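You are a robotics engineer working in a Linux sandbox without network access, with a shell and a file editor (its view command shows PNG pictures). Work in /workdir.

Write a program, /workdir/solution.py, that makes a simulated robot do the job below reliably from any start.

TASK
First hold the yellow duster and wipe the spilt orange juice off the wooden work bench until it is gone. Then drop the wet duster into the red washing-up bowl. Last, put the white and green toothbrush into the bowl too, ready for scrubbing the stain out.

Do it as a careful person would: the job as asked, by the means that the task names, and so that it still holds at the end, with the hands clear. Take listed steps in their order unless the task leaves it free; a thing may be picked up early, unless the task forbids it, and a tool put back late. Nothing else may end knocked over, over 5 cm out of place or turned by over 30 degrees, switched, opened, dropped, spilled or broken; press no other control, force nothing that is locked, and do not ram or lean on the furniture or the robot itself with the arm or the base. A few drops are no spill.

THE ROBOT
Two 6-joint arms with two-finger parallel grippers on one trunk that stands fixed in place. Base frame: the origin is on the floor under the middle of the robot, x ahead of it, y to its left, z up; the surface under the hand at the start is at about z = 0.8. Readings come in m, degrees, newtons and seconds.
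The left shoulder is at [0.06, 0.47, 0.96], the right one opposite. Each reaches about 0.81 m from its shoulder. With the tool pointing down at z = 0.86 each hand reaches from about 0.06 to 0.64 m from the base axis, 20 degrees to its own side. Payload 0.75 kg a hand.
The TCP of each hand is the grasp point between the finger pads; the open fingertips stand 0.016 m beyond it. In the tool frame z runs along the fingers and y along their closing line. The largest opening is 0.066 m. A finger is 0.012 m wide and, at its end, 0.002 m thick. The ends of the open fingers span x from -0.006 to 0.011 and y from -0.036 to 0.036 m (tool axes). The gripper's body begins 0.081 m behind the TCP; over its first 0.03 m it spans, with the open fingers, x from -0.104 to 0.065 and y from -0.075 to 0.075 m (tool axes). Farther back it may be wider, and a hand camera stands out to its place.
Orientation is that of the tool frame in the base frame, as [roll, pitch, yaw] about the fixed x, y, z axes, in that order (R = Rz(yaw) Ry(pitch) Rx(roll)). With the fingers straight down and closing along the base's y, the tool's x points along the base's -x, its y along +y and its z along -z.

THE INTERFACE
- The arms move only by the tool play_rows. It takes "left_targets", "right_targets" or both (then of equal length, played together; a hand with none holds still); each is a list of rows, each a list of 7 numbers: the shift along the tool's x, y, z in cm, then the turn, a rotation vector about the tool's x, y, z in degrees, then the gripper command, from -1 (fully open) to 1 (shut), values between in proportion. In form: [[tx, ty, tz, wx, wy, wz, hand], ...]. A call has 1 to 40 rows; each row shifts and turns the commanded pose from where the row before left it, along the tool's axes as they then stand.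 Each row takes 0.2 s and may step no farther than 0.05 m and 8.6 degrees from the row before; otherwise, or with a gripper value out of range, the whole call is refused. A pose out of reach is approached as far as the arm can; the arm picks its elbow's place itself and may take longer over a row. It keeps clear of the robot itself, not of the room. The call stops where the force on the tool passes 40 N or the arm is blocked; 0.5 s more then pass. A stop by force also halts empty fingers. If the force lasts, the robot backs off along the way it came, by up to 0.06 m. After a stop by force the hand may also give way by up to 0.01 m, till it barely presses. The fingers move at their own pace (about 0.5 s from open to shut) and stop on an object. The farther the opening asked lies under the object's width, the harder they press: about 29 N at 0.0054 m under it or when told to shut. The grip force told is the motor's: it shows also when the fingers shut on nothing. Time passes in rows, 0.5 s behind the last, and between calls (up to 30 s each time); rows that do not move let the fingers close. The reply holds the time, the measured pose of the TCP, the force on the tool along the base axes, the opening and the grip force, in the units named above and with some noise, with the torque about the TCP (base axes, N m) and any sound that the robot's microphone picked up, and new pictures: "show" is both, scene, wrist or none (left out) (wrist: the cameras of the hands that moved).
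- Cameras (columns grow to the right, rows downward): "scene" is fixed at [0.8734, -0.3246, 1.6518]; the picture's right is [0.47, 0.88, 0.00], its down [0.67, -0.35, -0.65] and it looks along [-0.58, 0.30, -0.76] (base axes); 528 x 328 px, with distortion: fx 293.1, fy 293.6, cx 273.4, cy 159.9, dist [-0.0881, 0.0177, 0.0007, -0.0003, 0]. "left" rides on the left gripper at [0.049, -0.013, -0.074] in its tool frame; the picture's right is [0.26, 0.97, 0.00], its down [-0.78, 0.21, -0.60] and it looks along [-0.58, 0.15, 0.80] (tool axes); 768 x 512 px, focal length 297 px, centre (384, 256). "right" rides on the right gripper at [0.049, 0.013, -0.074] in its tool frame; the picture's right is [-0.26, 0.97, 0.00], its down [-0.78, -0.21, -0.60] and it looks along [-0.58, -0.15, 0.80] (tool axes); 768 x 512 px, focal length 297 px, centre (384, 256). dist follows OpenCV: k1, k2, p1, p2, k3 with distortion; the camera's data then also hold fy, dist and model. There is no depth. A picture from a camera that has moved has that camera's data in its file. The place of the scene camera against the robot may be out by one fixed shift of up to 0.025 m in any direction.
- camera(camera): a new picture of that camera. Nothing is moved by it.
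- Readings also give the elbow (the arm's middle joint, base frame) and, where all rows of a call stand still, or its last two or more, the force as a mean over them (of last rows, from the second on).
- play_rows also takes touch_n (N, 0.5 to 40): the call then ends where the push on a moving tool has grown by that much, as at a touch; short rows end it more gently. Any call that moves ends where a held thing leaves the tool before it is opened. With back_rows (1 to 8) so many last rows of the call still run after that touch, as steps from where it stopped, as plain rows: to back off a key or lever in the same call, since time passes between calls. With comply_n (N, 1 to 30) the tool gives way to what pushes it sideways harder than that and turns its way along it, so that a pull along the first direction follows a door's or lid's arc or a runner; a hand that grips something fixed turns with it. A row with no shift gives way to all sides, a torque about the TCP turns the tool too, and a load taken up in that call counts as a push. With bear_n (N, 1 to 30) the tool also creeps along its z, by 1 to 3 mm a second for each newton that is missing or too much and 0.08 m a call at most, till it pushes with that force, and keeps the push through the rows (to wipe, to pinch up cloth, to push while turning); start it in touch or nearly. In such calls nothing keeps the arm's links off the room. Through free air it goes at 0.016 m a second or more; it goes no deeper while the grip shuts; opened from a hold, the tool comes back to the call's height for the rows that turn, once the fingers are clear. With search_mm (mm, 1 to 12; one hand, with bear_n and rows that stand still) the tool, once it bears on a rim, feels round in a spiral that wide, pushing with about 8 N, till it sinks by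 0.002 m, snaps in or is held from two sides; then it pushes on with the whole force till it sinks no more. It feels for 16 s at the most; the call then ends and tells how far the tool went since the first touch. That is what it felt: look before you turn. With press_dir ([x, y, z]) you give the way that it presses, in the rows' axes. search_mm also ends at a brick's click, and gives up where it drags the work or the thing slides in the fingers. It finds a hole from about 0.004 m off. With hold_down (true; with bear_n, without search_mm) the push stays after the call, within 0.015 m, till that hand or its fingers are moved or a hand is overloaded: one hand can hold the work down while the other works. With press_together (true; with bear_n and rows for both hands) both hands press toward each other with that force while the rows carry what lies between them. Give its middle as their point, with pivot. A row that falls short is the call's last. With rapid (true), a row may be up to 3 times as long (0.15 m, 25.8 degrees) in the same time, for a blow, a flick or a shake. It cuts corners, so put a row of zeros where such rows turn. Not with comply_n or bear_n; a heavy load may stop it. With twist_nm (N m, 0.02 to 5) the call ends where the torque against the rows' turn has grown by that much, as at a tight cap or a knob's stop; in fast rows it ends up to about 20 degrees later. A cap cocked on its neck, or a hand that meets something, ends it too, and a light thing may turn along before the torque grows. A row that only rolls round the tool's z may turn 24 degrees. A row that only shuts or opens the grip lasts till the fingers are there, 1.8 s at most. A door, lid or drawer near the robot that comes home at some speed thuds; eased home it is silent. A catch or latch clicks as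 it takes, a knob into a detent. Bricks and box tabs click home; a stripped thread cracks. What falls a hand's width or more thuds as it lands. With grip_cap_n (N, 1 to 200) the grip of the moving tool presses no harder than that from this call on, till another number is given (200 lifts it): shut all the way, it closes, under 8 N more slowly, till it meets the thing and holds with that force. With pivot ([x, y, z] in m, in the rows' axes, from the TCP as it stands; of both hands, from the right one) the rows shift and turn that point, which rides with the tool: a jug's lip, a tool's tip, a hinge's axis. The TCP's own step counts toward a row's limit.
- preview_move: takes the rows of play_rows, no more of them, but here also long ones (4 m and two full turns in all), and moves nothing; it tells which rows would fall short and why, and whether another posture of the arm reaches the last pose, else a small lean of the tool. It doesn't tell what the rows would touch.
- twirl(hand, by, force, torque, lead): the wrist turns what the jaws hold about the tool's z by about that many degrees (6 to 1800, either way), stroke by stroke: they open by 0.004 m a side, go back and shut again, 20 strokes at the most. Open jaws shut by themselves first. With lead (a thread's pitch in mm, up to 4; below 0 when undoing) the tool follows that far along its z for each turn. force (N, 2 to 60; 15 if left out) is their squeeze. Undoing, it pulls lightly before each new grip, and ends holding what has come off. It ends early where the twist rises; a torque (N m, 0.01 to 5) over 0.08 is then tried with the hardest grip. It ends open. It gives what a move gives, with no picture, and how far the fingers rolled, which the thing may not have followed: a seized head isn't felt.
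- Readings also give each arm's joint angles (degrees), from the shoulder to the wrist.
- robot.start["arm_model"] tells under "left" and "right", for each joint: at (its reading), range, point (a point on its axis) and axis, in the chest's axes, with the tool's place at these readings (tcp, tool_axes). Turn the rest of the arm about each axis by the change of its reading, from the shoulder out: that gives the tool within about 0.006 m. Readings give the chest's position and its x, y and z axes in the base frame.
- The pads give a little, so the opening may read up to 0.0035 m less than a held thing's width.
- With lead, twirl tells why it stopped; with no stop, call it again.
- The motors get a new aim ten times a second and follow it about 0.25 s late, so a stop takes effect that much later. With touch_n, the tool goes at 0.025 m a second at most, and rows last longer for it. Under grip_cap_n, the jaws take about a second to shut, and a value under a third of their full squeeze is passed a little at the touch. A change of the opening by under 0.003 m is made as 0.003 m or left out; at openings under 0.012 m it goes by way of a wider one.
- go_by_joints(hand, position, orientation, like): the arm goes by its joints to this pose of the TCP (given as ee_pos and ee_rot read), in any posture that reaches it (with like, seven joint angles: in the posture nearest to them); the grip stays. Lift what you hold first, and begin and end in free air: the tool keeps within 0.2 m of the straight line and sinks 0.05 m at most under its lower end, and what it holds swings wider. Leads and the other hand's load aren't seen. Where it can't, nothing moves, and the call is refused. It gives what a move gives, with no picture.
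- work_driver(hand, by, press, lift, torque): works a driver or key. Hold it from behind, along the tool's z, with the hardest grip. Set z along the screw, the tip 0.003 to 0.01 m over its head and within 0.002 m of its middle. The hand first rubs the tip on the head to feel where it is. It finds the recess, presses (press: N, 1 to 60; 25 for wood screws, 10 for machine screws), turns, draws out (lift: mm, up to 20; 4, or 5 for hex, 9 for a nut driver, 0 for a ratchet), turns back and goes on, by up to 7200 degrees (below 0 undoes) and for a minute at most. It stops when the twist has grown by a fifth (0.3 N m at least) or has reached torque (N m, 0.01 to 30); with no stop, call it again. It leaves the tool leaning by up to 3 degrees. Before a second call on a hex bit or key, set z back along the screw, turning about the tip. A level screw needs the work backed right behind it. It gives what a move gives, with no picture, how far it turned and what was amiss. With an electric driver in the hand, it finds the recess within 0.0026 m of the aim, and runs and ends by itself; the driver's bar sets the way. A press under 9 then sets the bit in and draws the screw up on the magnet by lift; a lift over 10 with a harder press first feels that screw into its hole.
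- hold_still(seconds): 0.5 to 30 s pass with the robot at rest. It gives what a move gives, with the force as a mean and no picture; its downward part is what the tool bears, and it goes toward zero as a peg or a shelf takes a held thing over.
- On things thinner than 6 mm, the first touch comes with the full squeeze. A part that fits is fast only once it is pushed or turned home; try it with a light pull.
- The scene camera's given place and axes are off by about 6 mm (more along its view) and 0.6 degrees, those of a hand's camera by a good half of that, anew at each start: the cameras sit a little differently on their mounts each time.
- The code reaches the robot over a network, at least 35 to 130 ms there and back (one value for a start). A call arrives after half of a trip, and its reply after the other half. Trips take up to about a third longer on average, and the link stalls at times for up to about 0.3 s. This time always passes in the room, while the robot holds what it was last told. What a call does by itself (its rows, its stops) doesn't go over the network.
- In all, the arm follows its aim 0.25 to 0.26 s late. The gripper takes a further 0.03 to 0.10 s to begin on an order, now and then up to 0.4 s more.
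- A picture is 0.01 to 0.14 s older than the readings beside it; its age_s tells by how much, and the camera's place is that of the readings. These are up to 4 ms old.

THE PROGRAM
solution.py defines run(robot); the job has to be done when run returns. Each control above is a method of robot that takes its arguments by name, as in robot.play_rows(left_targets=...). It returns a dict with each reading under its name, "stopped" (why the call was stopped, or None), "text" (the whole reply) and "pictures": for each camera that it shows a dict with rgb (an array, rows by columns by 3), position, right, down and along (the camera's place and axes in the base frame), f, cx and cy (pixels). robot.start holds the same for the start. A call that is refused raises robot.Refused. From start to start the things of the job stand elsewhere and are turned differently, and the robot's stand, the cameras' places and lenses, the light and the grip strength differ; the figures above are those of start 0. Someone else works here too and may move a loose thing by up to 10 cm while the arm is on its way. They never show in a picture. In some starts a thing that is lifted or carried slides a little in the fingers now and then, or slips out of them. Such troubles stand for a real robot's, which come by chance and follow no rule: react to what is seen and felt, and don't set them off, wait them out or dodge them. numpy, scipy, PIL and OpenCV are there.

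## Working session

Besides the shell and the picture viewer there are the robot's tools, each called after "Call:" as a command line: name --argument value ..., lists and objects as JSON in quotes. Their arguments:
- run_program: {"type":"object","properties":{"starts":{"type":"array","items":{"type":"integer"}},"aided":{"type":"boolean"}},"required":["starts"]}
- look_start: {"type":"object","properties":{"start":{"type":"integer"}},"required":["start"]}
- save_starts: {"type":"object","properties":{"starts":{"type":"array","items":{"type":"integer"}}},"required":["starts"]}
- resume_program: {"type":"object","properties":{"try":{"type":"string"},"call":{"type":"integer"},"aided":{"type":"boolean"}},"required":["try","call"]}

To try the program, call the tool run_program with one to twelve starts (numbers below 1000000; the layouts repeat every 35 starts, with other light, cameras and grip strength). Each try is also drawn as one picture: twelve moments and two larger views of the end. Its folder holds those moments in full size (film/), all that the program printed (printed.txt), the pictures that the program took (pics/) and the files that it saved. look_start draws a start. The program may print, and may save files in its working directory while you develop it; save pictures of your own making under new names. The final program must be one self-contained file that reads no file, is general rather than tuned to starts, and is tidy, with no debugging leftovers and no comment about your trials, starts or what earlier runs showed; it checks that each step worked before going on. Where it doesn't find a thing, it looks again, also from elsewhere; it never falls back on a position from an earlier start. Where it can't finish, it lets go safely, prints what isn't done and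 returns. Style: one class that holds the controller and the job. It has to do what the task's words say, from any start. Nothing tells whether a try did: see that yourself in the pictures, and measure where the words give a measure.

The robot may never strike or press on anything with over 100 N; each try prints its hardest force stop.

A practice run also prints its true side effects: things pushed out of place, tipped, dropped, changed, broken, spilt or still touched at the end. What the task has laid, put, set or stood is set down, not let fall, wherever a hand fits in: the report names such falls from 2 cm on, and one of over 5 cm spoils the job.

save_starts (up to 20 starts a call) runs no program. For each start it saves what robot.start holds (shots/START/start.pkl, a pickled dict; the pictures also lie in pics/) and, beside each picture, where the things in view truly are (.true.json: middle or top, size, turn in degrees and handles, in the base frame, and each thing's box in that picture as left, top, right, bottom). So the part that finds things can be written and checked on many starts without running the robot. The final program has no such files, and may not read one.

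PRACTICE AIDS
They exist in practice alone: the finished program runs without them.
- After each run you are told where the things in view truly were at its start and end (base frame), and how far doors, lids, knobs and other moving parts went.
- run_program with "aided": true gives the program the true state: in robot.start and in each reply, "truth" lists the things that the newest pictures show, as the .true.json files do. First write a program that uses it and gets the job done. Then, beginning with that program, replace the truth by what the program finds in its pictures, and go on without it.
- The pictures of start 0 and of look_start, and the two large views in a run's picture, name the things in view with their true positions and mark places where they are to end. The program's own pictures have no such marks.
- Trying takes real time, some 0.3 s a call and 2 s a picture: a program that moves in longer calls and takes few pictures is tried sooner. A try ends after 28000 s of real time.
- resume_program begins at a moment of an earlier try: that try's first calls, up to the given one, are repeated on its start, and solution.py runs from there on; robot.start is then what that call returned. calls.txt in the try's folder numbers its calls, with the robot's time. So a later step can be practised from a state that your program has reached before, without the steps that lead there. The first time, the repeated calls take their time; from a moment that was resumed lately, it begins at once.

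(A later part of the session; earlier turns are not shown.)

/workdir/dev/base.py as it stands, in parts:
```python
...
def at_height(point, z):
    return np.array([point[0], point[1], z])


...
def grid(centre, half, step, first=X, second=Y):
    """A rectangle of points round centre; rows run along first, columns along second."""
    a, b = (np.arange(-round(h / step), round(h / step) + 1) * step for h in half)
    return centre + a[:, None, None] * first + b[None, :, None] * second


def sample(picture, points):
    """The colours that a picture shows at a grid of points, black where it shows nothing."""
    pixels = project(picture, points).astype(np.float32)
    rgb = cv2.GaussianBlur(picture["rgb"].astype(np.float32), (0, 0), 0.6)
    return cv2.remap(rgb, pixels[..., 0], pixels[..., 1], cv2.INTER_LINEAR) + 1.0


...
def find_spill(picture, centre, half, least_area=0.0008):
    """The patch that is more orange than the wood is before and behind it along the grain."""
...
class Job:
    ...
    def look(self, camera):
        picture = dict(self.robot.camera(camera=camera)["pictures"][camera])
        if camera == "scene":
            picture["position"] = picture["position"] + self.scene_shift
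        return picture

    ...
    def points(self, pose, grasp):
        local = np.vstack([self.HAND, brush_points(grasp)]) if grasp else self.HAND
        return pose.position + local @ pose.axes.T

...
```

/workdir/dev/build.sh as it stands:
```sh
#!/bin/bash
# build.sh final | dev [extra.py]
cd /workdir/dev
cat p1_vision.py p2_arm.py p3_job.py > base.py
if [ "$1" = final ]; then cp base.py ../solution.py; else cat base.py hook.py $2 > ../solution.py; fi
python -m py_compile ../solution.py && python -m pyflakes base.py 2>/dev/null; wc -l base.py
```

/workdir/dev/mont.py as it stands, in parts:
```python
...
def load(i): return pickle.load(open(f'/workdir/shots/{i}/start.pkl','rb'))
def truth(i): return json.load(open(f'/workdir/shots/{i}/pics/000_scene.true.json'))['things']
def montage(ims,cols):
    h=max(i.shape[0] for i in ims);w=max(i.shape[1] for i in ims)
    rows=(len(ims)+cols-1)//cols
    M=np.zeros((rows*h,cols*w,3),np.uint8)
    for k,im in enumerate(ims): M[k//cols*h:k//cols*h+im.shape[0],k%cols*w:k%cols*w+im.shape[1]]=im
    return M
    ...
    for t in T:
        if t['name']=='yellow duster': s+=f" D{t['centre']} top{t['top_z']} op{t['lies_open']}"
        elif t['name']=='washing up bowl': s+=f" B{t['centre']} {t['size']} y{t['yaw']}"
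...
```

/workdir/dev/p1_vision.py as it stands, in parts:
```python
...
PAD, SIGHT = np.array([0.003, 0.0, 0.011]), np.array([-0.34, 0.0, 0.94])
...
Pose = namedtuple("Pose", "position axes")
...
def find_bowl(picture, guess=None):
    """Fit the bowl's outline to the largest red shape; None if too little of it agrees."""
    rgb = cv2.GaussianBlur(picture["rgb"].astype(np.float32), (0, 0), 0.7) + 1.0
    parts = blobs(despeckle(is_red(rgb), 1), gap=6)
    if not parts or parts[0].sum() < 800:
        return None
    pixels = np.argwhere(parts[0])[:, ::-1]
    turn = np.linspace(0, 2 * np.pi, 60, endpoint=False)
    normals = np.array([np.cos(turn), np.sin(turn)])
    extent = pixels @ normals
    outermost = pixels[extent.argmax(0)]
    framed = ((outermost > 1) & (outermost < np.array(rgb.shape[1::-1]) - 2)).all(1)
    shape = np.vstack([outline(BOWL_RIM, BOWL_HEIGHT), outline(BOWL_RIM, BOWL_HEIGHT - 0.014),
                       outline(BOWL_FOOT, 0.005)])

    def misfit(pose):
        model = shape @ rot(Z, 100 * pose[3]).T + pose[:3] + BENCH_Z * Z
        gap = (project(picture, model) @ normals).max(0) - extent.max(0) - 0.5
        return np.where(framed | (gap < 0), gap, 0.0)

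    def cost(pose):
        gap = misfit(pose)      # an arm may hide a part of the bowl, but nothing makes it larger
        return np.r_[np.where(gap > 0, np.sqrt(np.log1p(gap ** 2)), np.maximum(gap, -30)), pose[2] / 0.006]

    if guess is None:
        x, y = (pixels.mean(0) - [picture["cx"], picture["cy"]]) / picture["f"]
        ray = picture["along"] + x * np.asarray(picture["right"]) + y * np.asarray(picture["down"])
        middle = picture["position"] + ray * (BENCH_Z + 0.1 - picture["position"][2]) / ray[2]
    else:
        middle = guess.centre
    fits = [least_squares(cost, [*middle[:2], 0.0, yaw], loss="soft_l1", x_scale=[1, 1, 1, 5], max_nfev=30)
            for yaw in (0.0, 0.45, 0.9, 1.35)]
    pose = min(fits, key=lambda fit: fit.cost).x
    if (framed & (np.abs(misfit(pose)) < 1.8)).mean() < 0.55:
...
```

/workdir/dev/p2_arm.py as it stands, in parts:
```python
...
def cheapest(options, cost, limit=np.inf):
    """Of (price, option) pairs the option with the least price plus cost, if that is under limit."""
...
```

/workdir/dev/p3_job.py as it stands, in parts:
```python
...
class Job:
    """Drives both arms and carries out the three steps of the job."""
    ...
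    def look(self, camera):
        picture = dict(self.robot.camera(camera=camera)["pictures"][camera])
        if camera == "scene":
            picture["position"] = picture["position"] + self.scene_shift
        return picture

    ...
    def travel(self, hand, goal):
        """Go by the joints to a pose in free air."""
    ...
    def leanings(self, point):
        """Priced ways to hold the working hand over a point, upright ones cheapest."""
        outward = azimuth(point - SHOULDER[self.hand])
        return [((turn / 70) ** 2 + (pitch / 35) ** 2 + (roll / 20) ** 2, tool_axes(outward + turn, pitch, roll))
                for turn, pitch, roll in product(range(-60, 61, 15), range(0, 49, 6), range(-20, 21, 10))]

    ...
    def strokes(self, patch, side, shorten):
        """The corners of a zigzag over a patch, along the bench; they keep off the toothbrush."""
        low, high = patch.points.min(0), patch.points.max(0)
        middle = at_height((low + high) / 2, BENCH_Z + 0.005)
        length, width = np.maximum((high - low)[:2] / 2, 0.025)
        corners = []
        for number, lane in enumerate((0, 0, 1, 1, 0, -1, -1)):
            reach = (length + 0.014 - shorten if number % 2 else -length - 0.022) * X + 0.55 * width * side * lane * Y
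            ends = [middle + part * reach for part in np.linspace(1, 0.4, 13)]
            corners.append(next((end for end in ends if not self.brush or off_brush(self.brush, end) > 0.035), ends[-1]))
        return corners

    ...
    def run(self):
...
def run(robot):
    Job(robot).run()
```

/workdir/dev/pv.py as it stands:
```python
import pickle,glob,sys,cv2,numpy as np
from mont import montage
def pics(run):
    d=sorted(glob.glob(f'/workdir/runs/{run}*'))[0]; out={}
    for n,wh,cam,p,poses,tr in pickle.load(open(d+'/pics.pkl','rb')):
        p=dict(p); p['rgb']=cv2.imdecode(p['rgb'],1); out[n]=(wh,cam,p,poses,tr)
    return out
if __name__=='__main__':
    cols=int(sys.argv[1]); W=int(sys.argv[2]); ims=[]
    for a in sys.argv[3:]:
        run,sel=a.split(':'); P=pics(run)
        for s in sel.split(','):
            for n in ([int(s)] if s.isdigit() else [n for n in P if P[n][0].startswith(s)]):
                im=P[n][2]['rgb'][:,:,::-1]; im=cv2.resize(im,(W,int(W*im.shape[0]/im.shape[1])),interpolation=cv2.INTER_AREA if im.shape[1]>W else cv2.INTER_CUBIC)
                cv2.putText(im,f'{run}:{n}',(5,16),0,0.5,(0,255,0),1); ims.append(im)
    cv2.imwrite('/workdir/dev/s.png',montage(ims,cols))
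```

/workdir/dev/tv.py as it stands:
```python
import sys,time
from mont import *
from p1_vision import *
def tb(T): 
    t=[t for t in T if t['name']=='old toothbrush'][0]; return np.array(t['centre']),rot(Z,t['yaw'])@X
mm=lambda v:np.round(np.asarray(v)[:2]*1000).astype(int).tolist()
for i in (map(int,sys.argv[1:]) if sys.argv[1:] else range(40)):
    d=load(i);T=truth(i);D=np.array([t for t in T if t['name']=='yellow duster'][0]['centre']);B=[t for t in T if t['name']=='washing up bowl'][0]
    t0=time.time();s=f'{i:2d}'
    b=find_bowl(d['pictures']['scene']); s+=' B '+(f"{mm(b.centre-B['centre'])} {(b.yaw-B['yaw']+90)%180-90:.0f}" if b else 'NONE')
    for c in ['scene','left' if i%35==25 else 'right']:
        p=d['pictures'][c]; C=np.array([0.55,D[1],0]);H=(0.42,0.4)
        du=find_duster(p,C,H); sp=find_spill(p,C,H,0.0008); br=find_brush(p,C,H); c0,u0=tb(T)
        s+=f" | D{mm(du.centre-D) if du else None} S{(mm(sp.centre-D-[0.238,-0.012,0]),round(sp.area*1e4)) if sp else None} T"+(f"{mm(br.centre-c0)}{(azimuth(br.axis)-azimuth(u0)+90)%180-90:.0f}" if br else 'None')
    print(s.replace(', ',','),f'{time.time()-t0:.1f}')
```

View /workdir/dev/s.png

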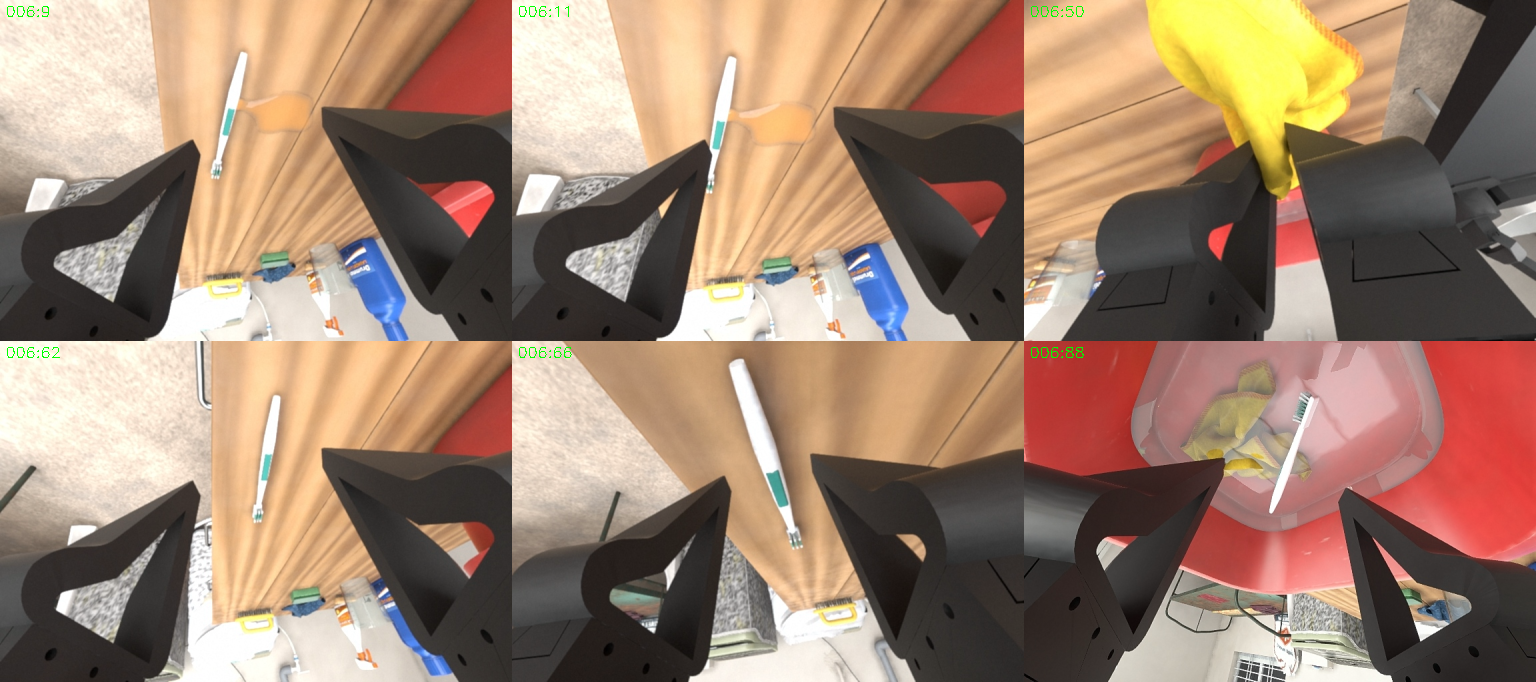

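```bash
cd /workdir/dev; cat > sp1.py <<'E'
from base import *
from mont import *
ims=[]
for i in range(40):
    d=load(i);T=truth(i);D=np.array([t for t in T if t['name']=='yellow duster'][0]['centre'])
    p=d['pictures']['left' if i%35==25 else 'right']
    sp=find_spill(p,at_height(D+[0.238,-0.012,0],0.8),(0.2,0.15))
    c=sp.centre; G=grid(c,(0.095,0.095),0.001,-X,-Y); im=np.clip(sample(p,G),0,255)
    im=np.clip((im-im.mean((0,1)))*1.8+np.median(im,axis=(0,1))*0.9,0,255).astype(np.uint8)[:,:,::-1].copy()
    lo,hi=sp.points.min(0)-c,sp.points.max(0)-c
    cv2.rectangle(im,(int(95-hi[1]*1000),int(95-hi[0]*1000)),(int(95-lo[1]*1000),int(95-lo[0]*1000)),(255,0,0),1)
    cv2.putText(im,str(i),(3,14),0,0.5,(0,255,0),1); ims.append(im)
cv2.imwrite('s.png',montage(ims,8))
E
python sp1.py
```

```text
(no output)
```

View /workdir/dev/s.png

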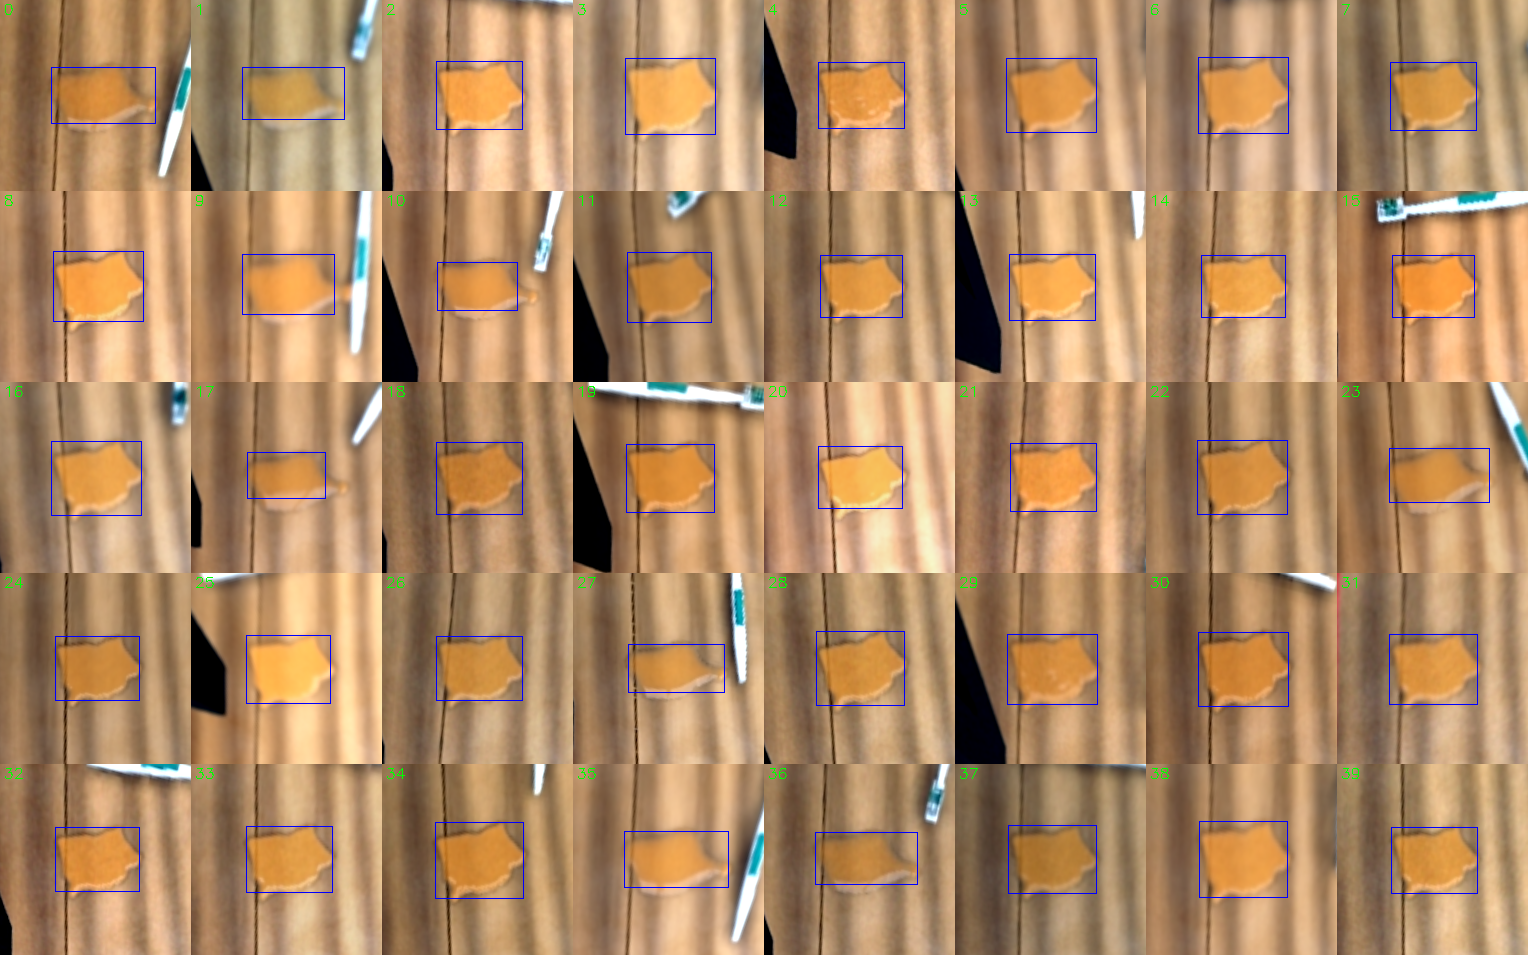

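```bash
cd /workdir/dev; python - <<'E'
s=open('p1_vision.py').read()
s=s.replace('''    pixels = np.argwhere(parts[0])[:, ::-1]
''','''    pixels = cv2.convexHull(cv2.findNonZero(parts[0].astype(np.uint8)))[:, 0]
''')
s=s.replace('''    extent = pixels @ normals
    outermost = pixels[extent.argmax(0)]
''','''    extent, outermost = (pixels @ normals).max(0), pixels[(pixels @ normals).argmax(0)]
''').replace(".max(0) - extent.max(0) - 0.5",".max(0) - extent - 0.5")
s=s.replace("x, y = (pixels.mean(0) - [","x, y = (outermost.mean(0) - [")
open('p1_vision.py','w').write(s)
s=open('p3_job.py').read()
s=s.replace("0.55 * width * side","0.65 * width * side")
open('p3_job.py','w').write(s)
E
cat > dev1.py <<'E'

def _dev(job,spy):
    grip0,drop0=Job.grip,Job.drop_duster
    def grip(self,hand,opening,rows=1,bear=None):
        caller=_sys._getframe(1).f_code.co_name
        watch=opening==0 and caller in('pick','hand_over')
        if watch: devpre(self,hand)
        grip0(self,hand,opening,rows,bear)
        if watch: devpost(self,hand)
    def devpre(self,hand): self.look(hand)
    def devpost(self,hand): self.look(hand)
    def devspill(self):
        point=self.spill.centre
        view=cheapest([(p,Pose(point-0.11*a@SIGHT,a)) for p,a in self.leanings(point)],lambda q:self.cost(self.hand,[q]))
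        self.travel(self.hand,view); self.look(self.hand)
    def drop_duster(self):
        drop0(self); devspill(self)
    Job.grip,Job.drop_duster=grip,drop_duster
    try: job.run()
    finally: Job.grip,Job.drop_duster=grip0,drop0
E
./build.sh dev dev1.py; python tv.py 0 5 14 19 25 | cut -c1-40
```

```text
1087 base.py
 0 B [1,-9] -1 | D[10,-17] S([3,-14],35)
 5 B [-14,-9] -0 | D[-24,5] S([-209,343]
14 B [9,12] -0 | D[5,5] S([3,16],44) T[8
19 B [7,-9] -1 | D[-5,-23] S([-2,-7],45)
25 B [7,2] 0 | D[8,-1] S([4,5],47) T[8,1
```

Call:
run_program --starts '[19,6,26,22,25,13]' --aided true

```text
start 19: the program ran to its end; ended at 141 s after 105 calls; force stops 0; side effects: none; picture: runs/007_start19/film.png
truly, at the start (base frame, m): yellow duster middle [0.291, -0.043, 0.814], its own corners [[0.394, -0.011, 0.802], [0.368, -0.08, 0.81], [0.176, -0.109, 0.788], [0.276, 0.053, 0.801]], 32% lying open; washing up bowl middle [0.42, 0.22, 0.875], turned -90.0 degrees; old toothbrush middle [0.602, -0.064, 0.808], turned -94.0 degrees; clothes peg middle [0.27, 0.46, 0.805], turned -111.0 degrees
truly, at the end (base frame, m): yellow duster middle [0.437, 0.217, 0.822], its own corners [[0.448, 0.194, 0.81], [0.419, 0.166, 0.807], [0.372, 0.258, 0.823], [0.516, 0.235, 0.808]], 18% lying open; washing up bowl middle [0.42, 0.22, 0.875], turned -90.0 degrees; old toothbrush middle [0.405, 0.229, 0.851], turned -125.0 degrees
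truly, parts that move: left bench drawer slides from 0 (shut) to 320 (open) mm: 0 at the start, 0 to 0 on the way, 0 at the end; middle bench drawer slides from 0 (shut) to 320 (open) mm: 0 at the start, 0 to 0 on the way, 0 at the end
[52 t72.8] Done: wipe up the juice
[66 t90.1] Done: drop the duster into the bowl
[102 t135.4] Done: put the toothbrush into the bowl

start 6: the program ran to its end; ended at 168 s after 129 calls; force stops 0; side effects: none; picture: runs/007_start6/film.png
truly, at the start (base frame, m): yellow duster middle [0.341, -0.093, 0.814], its own corners [[0.444, -0.061, 0.802], [0.418, -0.13, 0.81], [0.226, -0.159, 0.788], [0.326, 0.003, 0.801]], 32% lying open; washing up bowl middle [0.476, 0.184, 0.875], turned 1.0 degrees; old toothbrush middle [0.677, -0.163, 0.808], turned -83.0 degrees; clothes peg middle [0.32, 0.41, 0.805], turned -111.0 degrees; clothes peg middle [0.39, 0.406, 0.805], turned -103.0 degrees
truly, at the end (base frame, m): yellow duster middle [0.469, 0.132, 0.823], its own corners [[0.515, 0.225, 0.805], [0.511, 0.102, 0.805], [0.434, 0.07, 0.805], [0.451, 0.206, 0.81]], 28% lying open; washing up bowl middle [0.476, 0.184, 0.875], turned 1.0 degrees; old toothbrush middle [0.477, 0.182, 0.851], turned 8.0 degrees
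truly, parts that move: left bench drawer slides from 0 (shut) to 320 (open) mm: 0 at the start, 0 to 0 on the way, 0 at the end; middle bench drawer slides from 0 (shut) to 320 (open) mm: 0 at the start, 0 to 0 on the way, 0 at the end
[51 t68.1] Done: wipe up the juice
[61 t82.4] Done: drop the duster into the bowl
[126 t163.5] Done: put the toothbrush into the bowl

start 26: the program ran to its end; ended at 159 s after 123 calls; force stops 0; side effects: none; picture: runs/007_start26/film.png
truly, at the start (base frame, m): yellow duster middle [0.291, -0.093, 0.814], its own corners [[0.394, -0.061, 0.802], [0.368, -0.13, 0.81], [0.176, -0.159, 0.788], [0.276, 0.003, 0.801]], 32% lying open; washing up bowl middle [0.397, 0.164, 0.875], turned -2.0 degrees; old toothbrush middle [0.645, -0.241, 0.808], turned -175.0 degrees
truly, at the end (base frame, m): yellow duster middle [0.416, 0.157, 0.822], its own corners [[0.485, 0.171, 0.811], [0.45, 0.123, 0.805], [0.393, 0.065, 0.805], [0.359, 0.242, 0.82]], 27% lying open; washing up bowl middle [0.397, 0.164, 0.875], turned -2.0 degrees; old toothbrush middle [0.424, 0.133, 0.851], turned -40.0 degrees; clothes peg middle [0.27, 0.41, 0.805], turned -111.0 degrees; clothes peg middle [0.34, 0.406, 0.805], turned -103.0 degrees; clothes peg middle [0.41, 0.402, 0.805], turned -75.0 degrees
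truly, parts that move: left bench drawer slides from 0 (shut) to 320 (open) mm: 0 at the start, 0 to 0 on the way, 0 at the end; middle bench drawer slides from 0 (shut) to 320 (open) mm: 0 at the start, 0 to 0 on the way, 0 at the end
[51 t67.2] Done: wipe up the juice
[61 t82.9] Done: drop the duster into the bowl
[69 t89.3] Setback: the toothbrush is no longer where it was seen
[120 t155.6] Done: put the toothbrush into the bowl

start 22: the program ran to its end; ended at 151 s after 110 calls; force stops 0; side effects: none; picture: runs/007_start22/film.png
truly, at the start (base frame, m): yellow duster middle [0.341, -0.143, 0.814], its own corners [[0.444, -0.111, 0.802], [0.418, -0.18, 0.81], [0.226, -0.209, 0.788], [0.326, -0.047, 0.801]], 32% lying open; washing up bowl middle [0.575, 0.13, 0.875], turned -177.0 degrees; old toothbrush middle [0.703, -0.246, 0.808], turned -127.0 degrees; clothes peg middle [0.32, 0.36, 0.805], turned -111.0 degrees; clothes peg middle [0.39, 0.356, 0.805], turned -103.0 degrees
truly, at the end (base frame, m): yellow duster middle [0.551, 0.096, 0.825], its own corners [[0.58, 0.045, 0.821], [0.543, 0.101, 0.806], [0.453, 0.039, 0.81], [0.488, 0.169, 0.81]], 24% lying open; washing up bowl middle [0.575, 0.13, 0.875], turned -177.0 degrees; old toothbrush middle [0.547, 0.139, 0.851], turned 1.0 degrees; clothes peg middle [0.32, 0.36, 0.805], turned -111.0 degrees
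truly, parts that move: left bench drawer slides from 0 (shut) to 320 (open) mm: 0 at the start, 0 to 0 on the way, 0 at the end; middle bench drawer slides from 0 (shut) to 320 (open) mm: 0 at the start, 0 to 0 on the way, 0 at the end
[50 t71.2] Done: wipe up the juice
[66 t91.4] Done: drop the duster into the bowl
[107 t146.1] Done: put the toothbrush into the bowl

start 25: the program ran to its end; ended at 144 s after 111 calls; force stops 0; side effects: none; picture: runs/007_start25/film.png
truly, at the start (base frame, m): yellow duster middle [0.291, 0.507, 0.814], its own corners [[0.394, 0.539, 0.802], [0.368, 0.47, 0.81], [0.176, 0.441, 0.788], [0.276, 0.603, 0.801]], 32% lying open; washing up bowl middle [0.42, 0.77, 0.875], turned -90.0 degrees; old toothbrush middle [0.634, 0.498, 0.808], turned -75.0 degrees
truly, at the end (base frame, m): yellow duster middle [0.42, 0.772, 0.822], its own corners [[0.471, 0.823, 0.829], [0.413, 0.765, 0.805], [0.345, 0.665, 0.813], [0.402, 0.848, 0.805]], 23% lying open; washing up bowl middle [0.42, 0.77, 0.875], turned -90.0 degrees; old toothbrush middle [0.438, 0.76, 0.854], turned 117.0 degrees; clothes peg middle [0.41, 1.002, 0.805], turned -75.0 degrees; clothes peg middle [0.34, 1.006, 0.805], turned -103.0 degrees; clothes peg middle [0.27, 1.01, 0.805], turned -111.0 degrees
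truly, parts that move: left bench drawer slides from 0 (shut) to 320 (open) mm: 0 at the start, 0 to 0 on the way, 0 at the end; middle bench drawer slides from 0 (shut) to 320 (open) mm: 0 at the start, 0 to 0 on the way, 0 at the end
[50 t70.4] Done: wipe up the juice
[57 t82.8] Setback: the duster clings to the fingers
[66 t90.0] Setback: the duster clings to the fingers
[72 t94.3] Setback: the duster is not in the fingers
[79 t103.5] Done: drop the duster into the bowl
[108 t141.3] Done: put the toothbrush into the bowl

start 13: the program ran to its end; ended at 147 s after 106 calls; force stops 0; side effects: none; picture: runs/007_start13/film.png
truly, at the start (base frame, m): yellow duster middle [0.291, -0.043, 0.814], its own corners [[0.394, -0.011, 0.802], [0.368, -0.08, 0.81], [0.176, -0.109, 0.788], [0.276, 0.053, 0.801]], 32% lying open; washing up bowl middle [0.42, 0.22, 0.875], turned -90.0 degrees; old toothbrush middle [0.66, -0.145, 0.808], turned -1.0 degrees; clothes peg middle [0.34, 0.456, 0.805], turned -103.0 degrees; clothes peg middle [0.27, 0.46, 0.805], turned -111.0 degrees; clothes peg middle [0.41, 0.452, 0.805], turned -75.0 degrees
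truly, at the end (base frame, m): yellow duster middle [0.409, 0.226, 0.822], its own corners [[0.48, 0.198, 0.818], [0.412, 0.189, 0.813], [0.404, 0.185, 0.805], [0.36, 0.325, 0.807]], 24% lying open; washing up bowl middle [0.42, 0.22, 0.875], turned -90.0 degrees; old toothbrush middle [0.442, 0.212, 0.851], turned 113.0 degrees; clothes peg middle [0.27, 0.46, 0.805], turned -111.0 degrees; clothes peg middle [0.34, 0.456, 0.805], turned -103.0 degrees; clothes peg middle [0.41, 0.452, 0.805], turned -75.0 degrees
truly, parts that move: middle bench drawer slides from 0 (shut) to 320 (open) mm: 0 at the start, 0 to 0 on the way, 0 at the end
[50 t72.1] Done: wipe up the juice
[60 t86.8] Done: drop the duster into the bowl
[103 t143.4] Done: put the toothbrush into the bowl
```

```bash
cd /workdir; cat > dev/lg.sh <<'E'
#!/bin/bash
# lg.sh RUN from to
awk -v a=$2 -v b=$3 '/^[0-9]+ /{n=$1} n>=a&&n<=b' /workdir/runs/$1*/log.txt | sed 's/<wipe_up_juice//;s/<put_brush_in_bowl//;s/<drop_duster//;s/^ *//;s/  */ /g' | grep -v "${4:-^find_bowl}" | cut -c1-${5:-170}
E
chmod +x dev/lg.sh; echo 19; dev/lg.sh 007_start19 59 66; echo 22; dev/lg.sh 007_start22 58 66; echo 26; dev/lg.sh 007_start26 64 104 "^find_bowl\|^cheapest -> Pose"
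```

```text
19
59 travel<duster_is_in_bowl R9 t84.5 [409,-137,1062] F[13,13,3] w65.7 q[44,8,83,0,65,0]
60 overviews<duster_is_in_bowl scene
duster_in_bowl -> (False,(0, 3))
find_duster -> None
61 travel<overviews<duster_is_in_bowl R4 t86.0 [371,-186,1098] F[1,1,-8] w65.7 q[42,3,80,0,83,0]
62 overviews<duster_is_in_bowl right
duster_in_bowl -> (False,(0, 3))
find_duster -> None
63 travel<overviews<duster_is_in_bowl R4 t87.4 [477,-206,1112] F[-14,-8,-7] w65.7 q[32,7,76,0,67,0]
64 overviews<duster_is_in_bowl right
duster_in_bowl -> (True,(0, 3))
cheapest -> Pose([ 0.477 -0.085 0.887],z[ 0.23 0.21 -0.95],h43)
65 travel<devspill R10 t90.1 [476,-89,880] F[-12,-12,1] w65.7 q[42,35,75,0,52,0]
66 devspill<_dev right
#### Done: drop the duster into the bowl
22
58 overviews<duster_is_in_bowl scene
duster_in_bowl -> (False,(0, 3))
find_duster -> None
59 travel<overviews<duster_is_in_bowl R4 t84.8 [426,-269,1111] F[-14,-8,-10] w66.0 q[28,2,79,1,84,-1]
60 overviews<duster_is_in_bowl right
duster_in_bowl -> (False,(20, 3))
find_duster -> None
61 travel<overviews<duster_is_in_bowl R4 t86.3 [528,-308,1110] F[-16,-5,-8] w66.0 q[19,8,76,1,67,-1]
62 overviews<duster_is_in_bowl right
duster_in_bowl -> (False,(0, 3))
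find_duster -> None
63 travel<overviews<duster_is_in_bowl R8 t88.7 [400,-80,1115] F[-4,-4,1] w66.0 q[49,9,75,1,61,0]
64 overviews<duster_is_in_bowl right
duster_in_bowl -> (True,(0, 3))
cheapest -> Pose([ 0.523 -0.188 0.893],z[ 0.18 0.11 -0.98],h31)
65 travel<devspill R10 t91.4 [520,-188,886] F[-17,-10,-1] w66.0 q[31,34,75,1,60,-1]
66 devspill<_dev right
#### Done: drop the duster into the bowl
26
64 travel<confirm<locate R4 t85.9 [546,-273,920] F[22,9,0] w66.0 q[22,29,75,0,65,0]
65 confirm<locate<take_brush right
find_brush -> Brush([ 0.649 -0.249 0.806],1)
cheapest -> (Brush([ 0.649 -0.249 0.806],1),(0.03, 20, 0, 0))
66 travel<pick<take_brush R6 t88.1 [583,-250,895] F[-17,-9,0] w66.0 q[25,35,73,-9,55,29]
67 retrace<pick<take_brush right
trace_brush -> (Brush([ 0.649 -0.245 0.806],1),0.18)
68 glide<pick<take_brush R2 t89.3 [598,-244,848] F[-20,-8,2] w43.9 q[25,41,70,-10,51,30]
69 retrace<pick<take_brush right toothbrush=[0.585,-0.225,0.808],-176.0
trace_brush -> (Brush([ 0.705 -0.262 0.806],-5),0.123)
#### Setback: the toothbrush is no longer where it was seen
70 grip<grip<regroup L1 t90.3 [298,471,1106] F[0,0,0] w66.0 q[-1,-28,109,1,90,-1]
71 travel<park<regroup L2 t91.4 [298,471,1106] F[1,-1,1] w66.0 q[-1,-28,109,1,90,-1]
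72 grip<grip<regroup R1 t92.5 [601,-244,848] F[-13,-5,3] w66.0 q[25,42,69,-10,52,30]
73 glide<back_off<regroup R5 t94.1 [558,-248,954] F[8,3,-5] w66.0 q[27,28,72,-9,64,29]
74 refit_bowl<_dev scene toothbrush=[0.553,-0.217,0.808],-176.0
cheapest -> None
75 overviews<locate<take_brush scene
find_brush -> Brush([ 0.579 -0.218 0.806],5)
76 travel<confirm<locate R6 t97.4 [517,-246,941] F[10,6,2] w66.0 q[26,28,73,0,72,0]
77 confirm<locate<take_brush right
find_brush -> Brush([ 0.557 -0.22 0.806],0)
cheapest -> (Brush([ 0.557 -0.22 0.806],0),(0.03, 15, 0, 0))
78 travel<pick<take_brush R7 t99.9 [501,-220,885] F[17,11,-2] w66.0 q[32,28,86,-9,56,37]
79 retrace<pick<take_brush right
trace_brush -> (Brush([ 0.557 -0.221 0.806],0),0.18)
80 glide<pick<take_brush R2 t101.1 [516,-219,856] F[-1,1,5] w43.9 q[32,31,86,-9,50,37]
81 retrace<pick<take_brush right
trace_brush -> (Brush([ 0.558 -0.22 0.806],-0),0.179)
82 glide<settle<pick R1 t102.1 [517,-221,850] F[-4,-2,4] w43.9 q[32,32,86,-10,50,37]
83 glide<nudge<pick R3 t103.3 [523,-220,822] F[-15,-9,4] w43.9 q[31,36,84,-10,48,37]
84 glide<settle<pick R1 t104.2 [528,-220,822] F[-16,-10,3] w43.9 q[31,37,83,-10,48,37]
85 touch_down<pick<take_brush R5b t105.8 [532,-218,818] F[0,1,12] w43.6 q[31,37,83,-11,46,37]
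86 glide<nudge<touch_down R1 t106.7 [532,-218,818] F[-5,-2,15] w43.2 q[31,37,83,-11,46,37]
87 devpre<grip<pick right
88 grip<grip<pick R2 t108.0 [532,-213,818] F[-13,-4,9] w10.9 q[31,37,83,-11,45,38]
89 devpost<grip<pick right toothbrush=[0.553,-0.212,0.808],-177.0
90 glide<back_off<take_brush R4 t109.7 [505,-222,887] F[14,9,-4] w10.9 q[32,28,85,-10,56,38]
cheapest -> None
cheapest -> (Pose([ 0.368 -0.126 1.026],z[-0.19 0.85 -0.48],h30),Pose([ 0.41 -0.079 1.027],z[ 0.15 -0.77 -0.62],h-150))
91 travel<hand_over R13 t113.3 [369,-126,1015] F[15,8,-1] w10.9 q[27,12,104,67,67,-24]
92 travel<hand_over L25 t118.9 [395,2,1088] F[-13,13,-5] w66.0 q[46,16,78,36,47,-127]
93 glide<hand_over L3 t120.2 [407,-44,1044] F[-13,16,-4] w66.0 q[48,26,71,37,43,-127]
94 glide<nudge<hand_over L5 t121.9 [411,-90,1010] F[-14,18,-4] w66.0 q[51,35,62,35,41,-123]
95 devpre<grip<hand_over left toothbrush=[0.382,-0.108,1.012],-148.0
96 grip<grip<hand_over L2 t123.5 [412,-91,1008] F[-6,8,0] w13.9 q[51,36,61,35,41,-124]
97 devpost<grip<hand_over left toothbrush=[0.384,-0.11,1.015],-151.0
98 grip<grip<hand_over R2 t125.1 [369,-127,1018] F[3,2,-3] w66.0 q[26,11,104,68,67,-24]
99 glide<back_off<hand_over R4 t126.5 [386,-209,1061] F[-1,0,-9] w66.0 q[14,7,102,63,81,-23]
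100 travel<park<hand_over R10 t129.2 [301,-470,1106] F[11,0,8] w66.0 q[-1,-28,108,2,90,-2]
101 travel<_dev L22 t134.8 [363,185,983] F[11,-12,1] w10.9 q[43,3,102,0,60,3]
102 glide<lay L9 t137.2 [393,160,833] F[-8,6,4] w10.9 q[43,22,106,0,36,4]
103 touch_down<lay L5b t138.9 [395,158,825] F[-2,2,6] w10.9 q[43,24,106,-1,34,4]
104 glide<nudge<touch_down L1 t139.7 [396,158,823] F[0,1,7] w10.9 q[43,24,106,-1,34,4]
```

```bash
cd /workdir/dev; python pv.py 3 512 007_start19:devspill 007_start6:devspill 007_start26:devspill 007_start22:devspill 007_start25:devspill 007_start13:devspill 007_start25:57 007_start26:66,69
```

```text
Traceback (most recent call last):
  File "/workdir/dev/pv.py", line 14, in <module>
    im=P[n][2]['rgb'][:,:,::-1]; im=cv2.resize(im,(W,int(W*im.shape[0]/im.shape[1])),interpolation=cv2.INTER_AREA if im.shape[1]>W else cv2.INTER_CUBIC)
       ~^^^
KeyError: 57
```

View /workdir/dev/s.png

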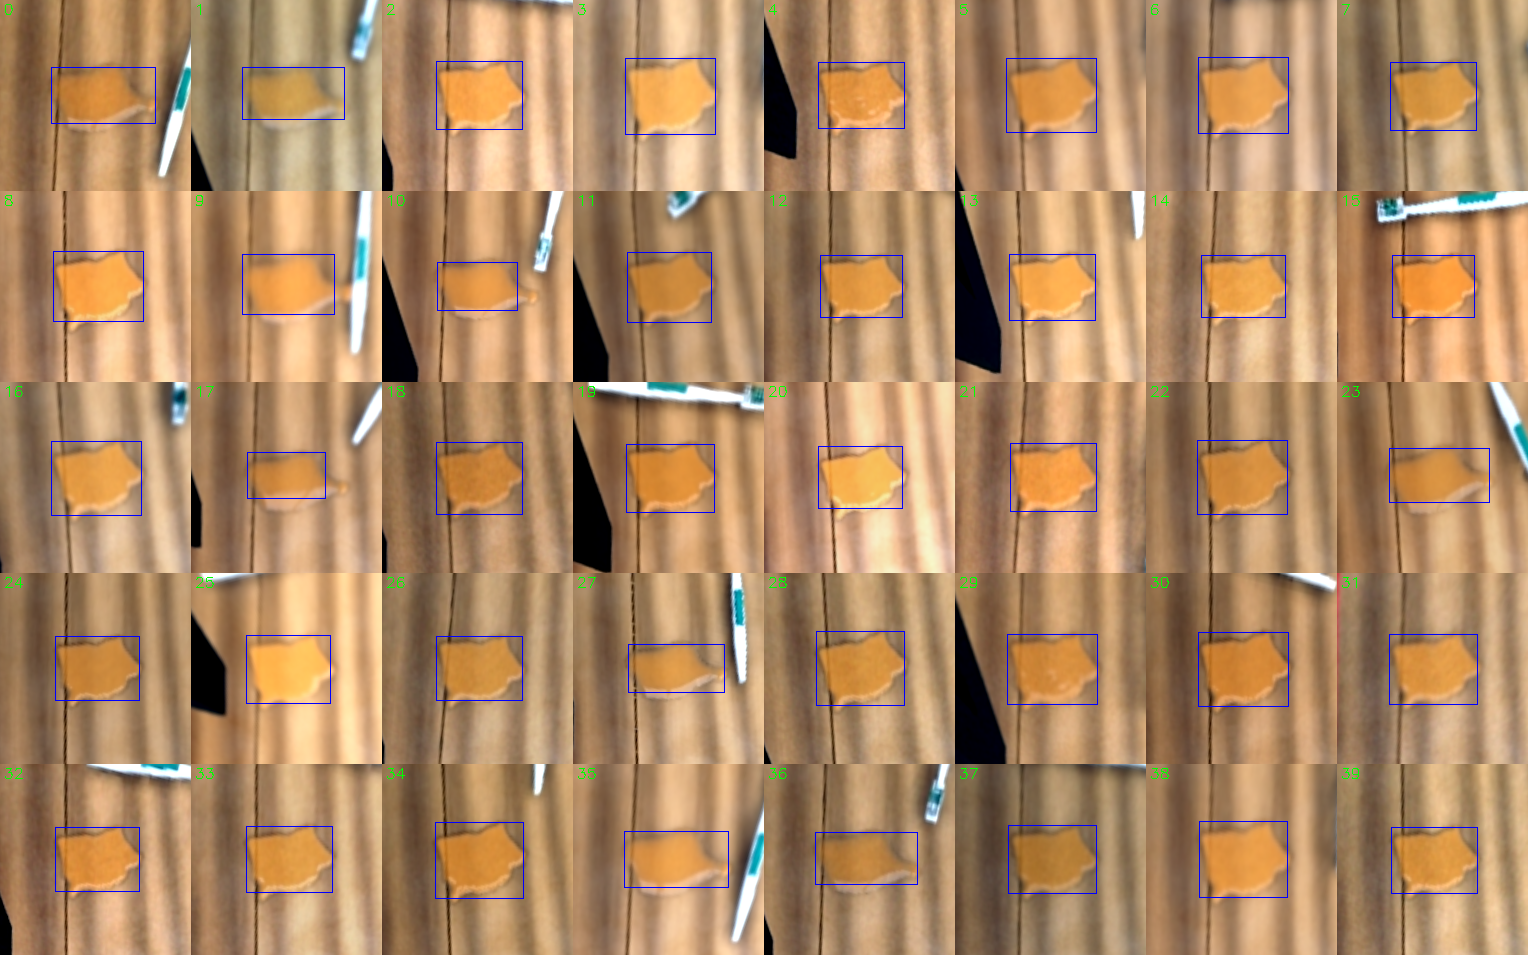

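```bash
cd /workdir/dev; python pv.py 3 512 007_start19:devspill 007_start6:devspill 007_start26:devspill 007_start22:devspill 007_start25:devspill 007_start13:devspill 007_start25:56 007_start19:60 007_start22:58
```

```text
(no output)
```

View /workdir/dev/s.png

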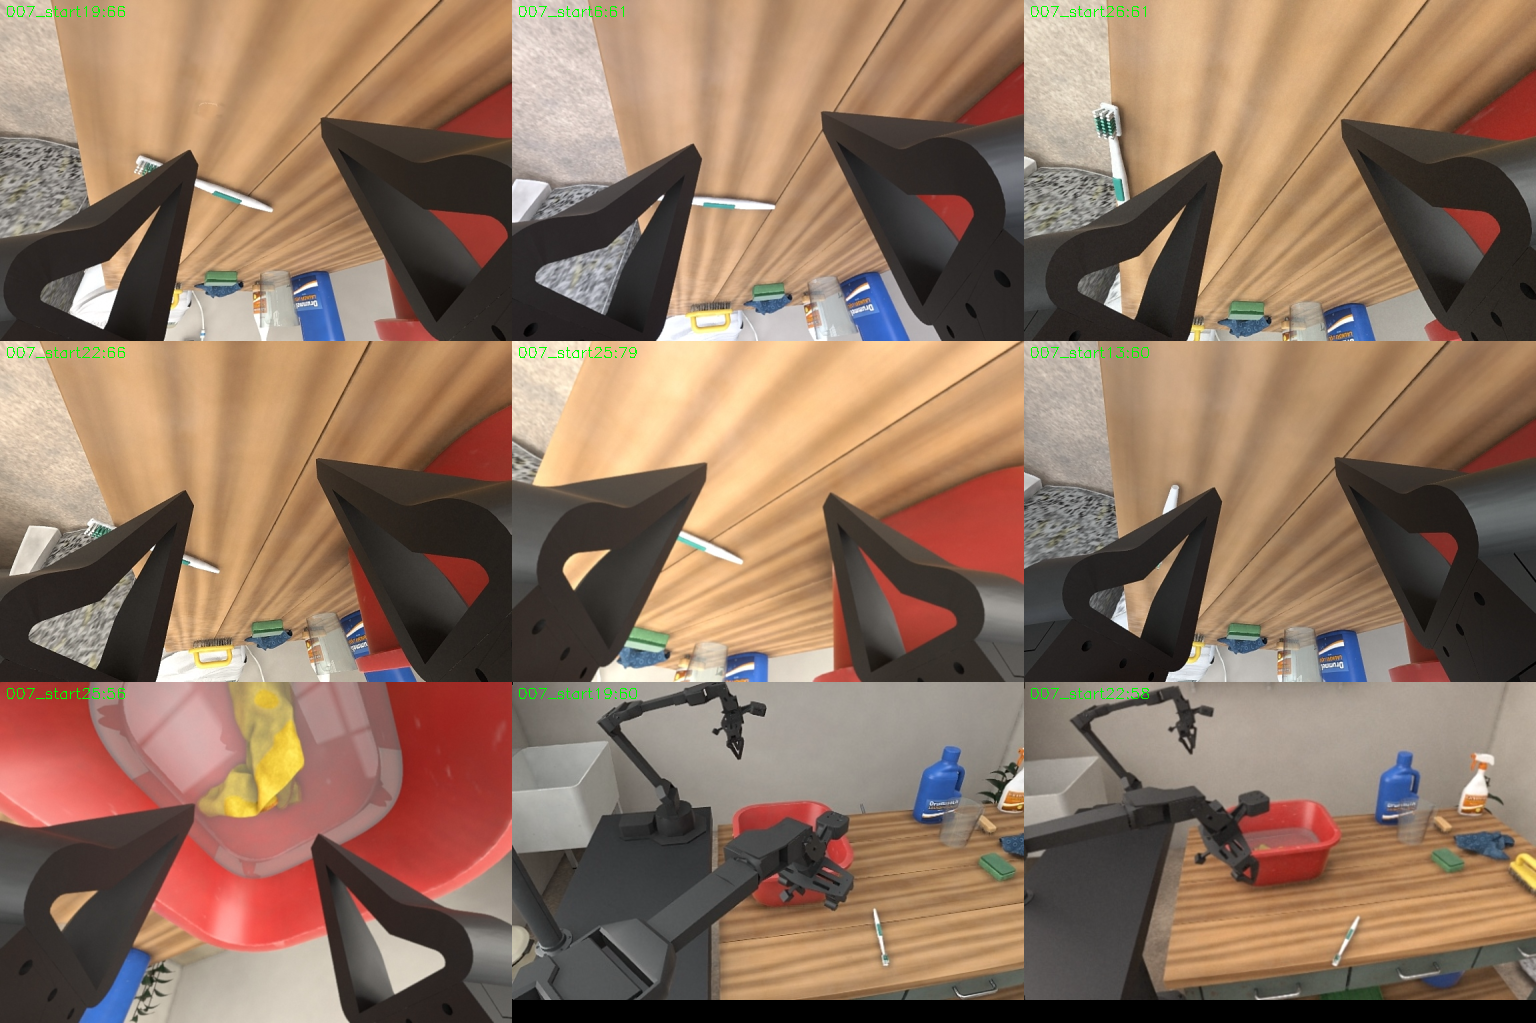

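```bash
cd /workdir/dev; ./lg.sh 007_start19 9 52 "^find_bowl\|^cheapest\|^share\|sees_cloth\|glide\|travel" 100; ./lg.sh 007_start25 55 57; python - <<'E'
from base import *
from pv import *
P=pics('007_start19'); c=np.array([0.529,-0.055,0.8]); ims=[]
for n in (11,52,66):
    if n not in P: n=[k for k in P if P[k][0].startswith('confirm')][3]
    im=sample(P[n][2],grid(c,(0.1,0.1),0.0004,-X,-Y)); m=np.median(im,axis=(0,1))
    im=np.clip((im-m)*2.2+m*0.9,0,255).astype(np.uint8)[:,:,::-1].copy()
    for k in range(-4,5,2):
        cv2.line(im,(250+25*k,0),(250+25*k,10),(255,0,0)); cv2.line(im,(0,250+25*k),(10,250+25*k),(255,0,0))
    ims.append(im)
cv2.imwrite('s.png',montage(ims,3))
E
```

```text
9 confirm<locate<survey right
find_spill -> Patch([ 0.526 -0.038],45cm2)
11 confirm<locate<survey right
find_spill -> Patch([ 0.527 -0.039],44cm2)
find_spill -> Patch([ 0.527 -0.062],45cm2)
find_brush -> Brush([ 0.605 -0.075 0.806],85)
12 overviews<locate<take_duster scene
find_duster -> Patch([ 0.353 -0.03 ],38cm2)
14 confirm<locate<take_duster right
find_duster -> Patch([ 0.289 -0.029],133cm2)
16 confirm<locate<take_duster right
find_duster -> Patch([ 0.273 -0.037],171cm2)
19 grip<grip<pinch R6b t19.0 [271,-31,825] F[-2,-1,12] w66.0 q[68,32,91,-10,50,-35]
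20 grip<grip<pinch R2b t24.8 [272,-31,820] F[-1,-2,9] w5.9 q[67,32,92,-10,49,-35]
24 wipe_up_juice<_dev scene duster=[0.271,-0.053,0.937],None
find_brush -> Brush([ 0.609 -0.051 0.806],85)
28 grip<grip<wipe R3b t36.1 [466,-42,830] F[-10,-7,8] w3.5 q[44,37,90,28,17,-19]
29 wipe<_dev R7b t38.1 [565,-38,829] F[-20,-12,7] w3.5 q[37,51,62,24,32,-19]
30 wipe<_dev R8b t40.2 [485,-22,828] F[18,8,9] w3.6 q[44,41,83,20,18,-11]
31 wipe<_dev R8b t42.4 [567,-9,829] F[-22,-14,9] w3.5 q[39,56,53,20,36,-13]
32 wipe<_dev R8b t44.6 [481,-45,828] F[17,9,7] w3.5 q[43,38,89,28,16,-21]
33 wipe<_dev R8b t46.7 [564,-62,828] F[-19,-9,9] w3.5 q[35,48,68,28,30,-25]
34 wipe<_dev R7b t48.7 [483,-75,828] F[18,7,9] w3.5 q[40,35,94,38,15,-33]
41 grip<grip<wipe R3b t55.5 [466,-40,828] F[-9,-5,8] w3.5 q[44,37,90,28,17,-20]
42 wipe<_dev R7b t57.4 [565,-39,828] F[-20,-11,8] w3.5 q[37,51,62,24,32,-19]
43 wipe<_dev R8b t59.6 [481,-73,827] F[16,8,7] w3.5 q[40,35,94,38,15,-33]
44 wipe<_dev R7b t61.5 [565,-64,828] F[-20,-9,9] w3.5 q[34,48,68,28,30,-26]
45 wipe<_dev R8b t63.7 [485,-49,828] F[17,6,8] w3.5 q[42,38,89,29,16,-22]
46 wipe<_dev R8b t65.9 [569,-11,829] F[-23,-14,7] w3.5 q[39,56,53,19,36,-13]
47 wipe<_dev R8b t68.0 [483,-20,828] F[17,9,8] w3.5 q[45,41,82,20,18,-11]
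52 juice_left<_dev right duster=[0.366,-0.057,0.916],None
find_spill -> None
#### Done: wipe up the juice
55 grip<grip<release_over_bowl L4 t81.5 [425,772,1003] F[7,5,3] w66.0 q[-40,24,68,1,89,0]
56 sees_cloth_in_fingers<release_over_bowl left duster=[0.422,0.772,0.83],None
share -> 0.204
57 grip<grip<release_over_bowl L1 t82.8 [424,771,1003] F[2,2,2] w0.0 q[-40,24,68,1,89,0]
#### Setback: the duster clings to the fingers
```

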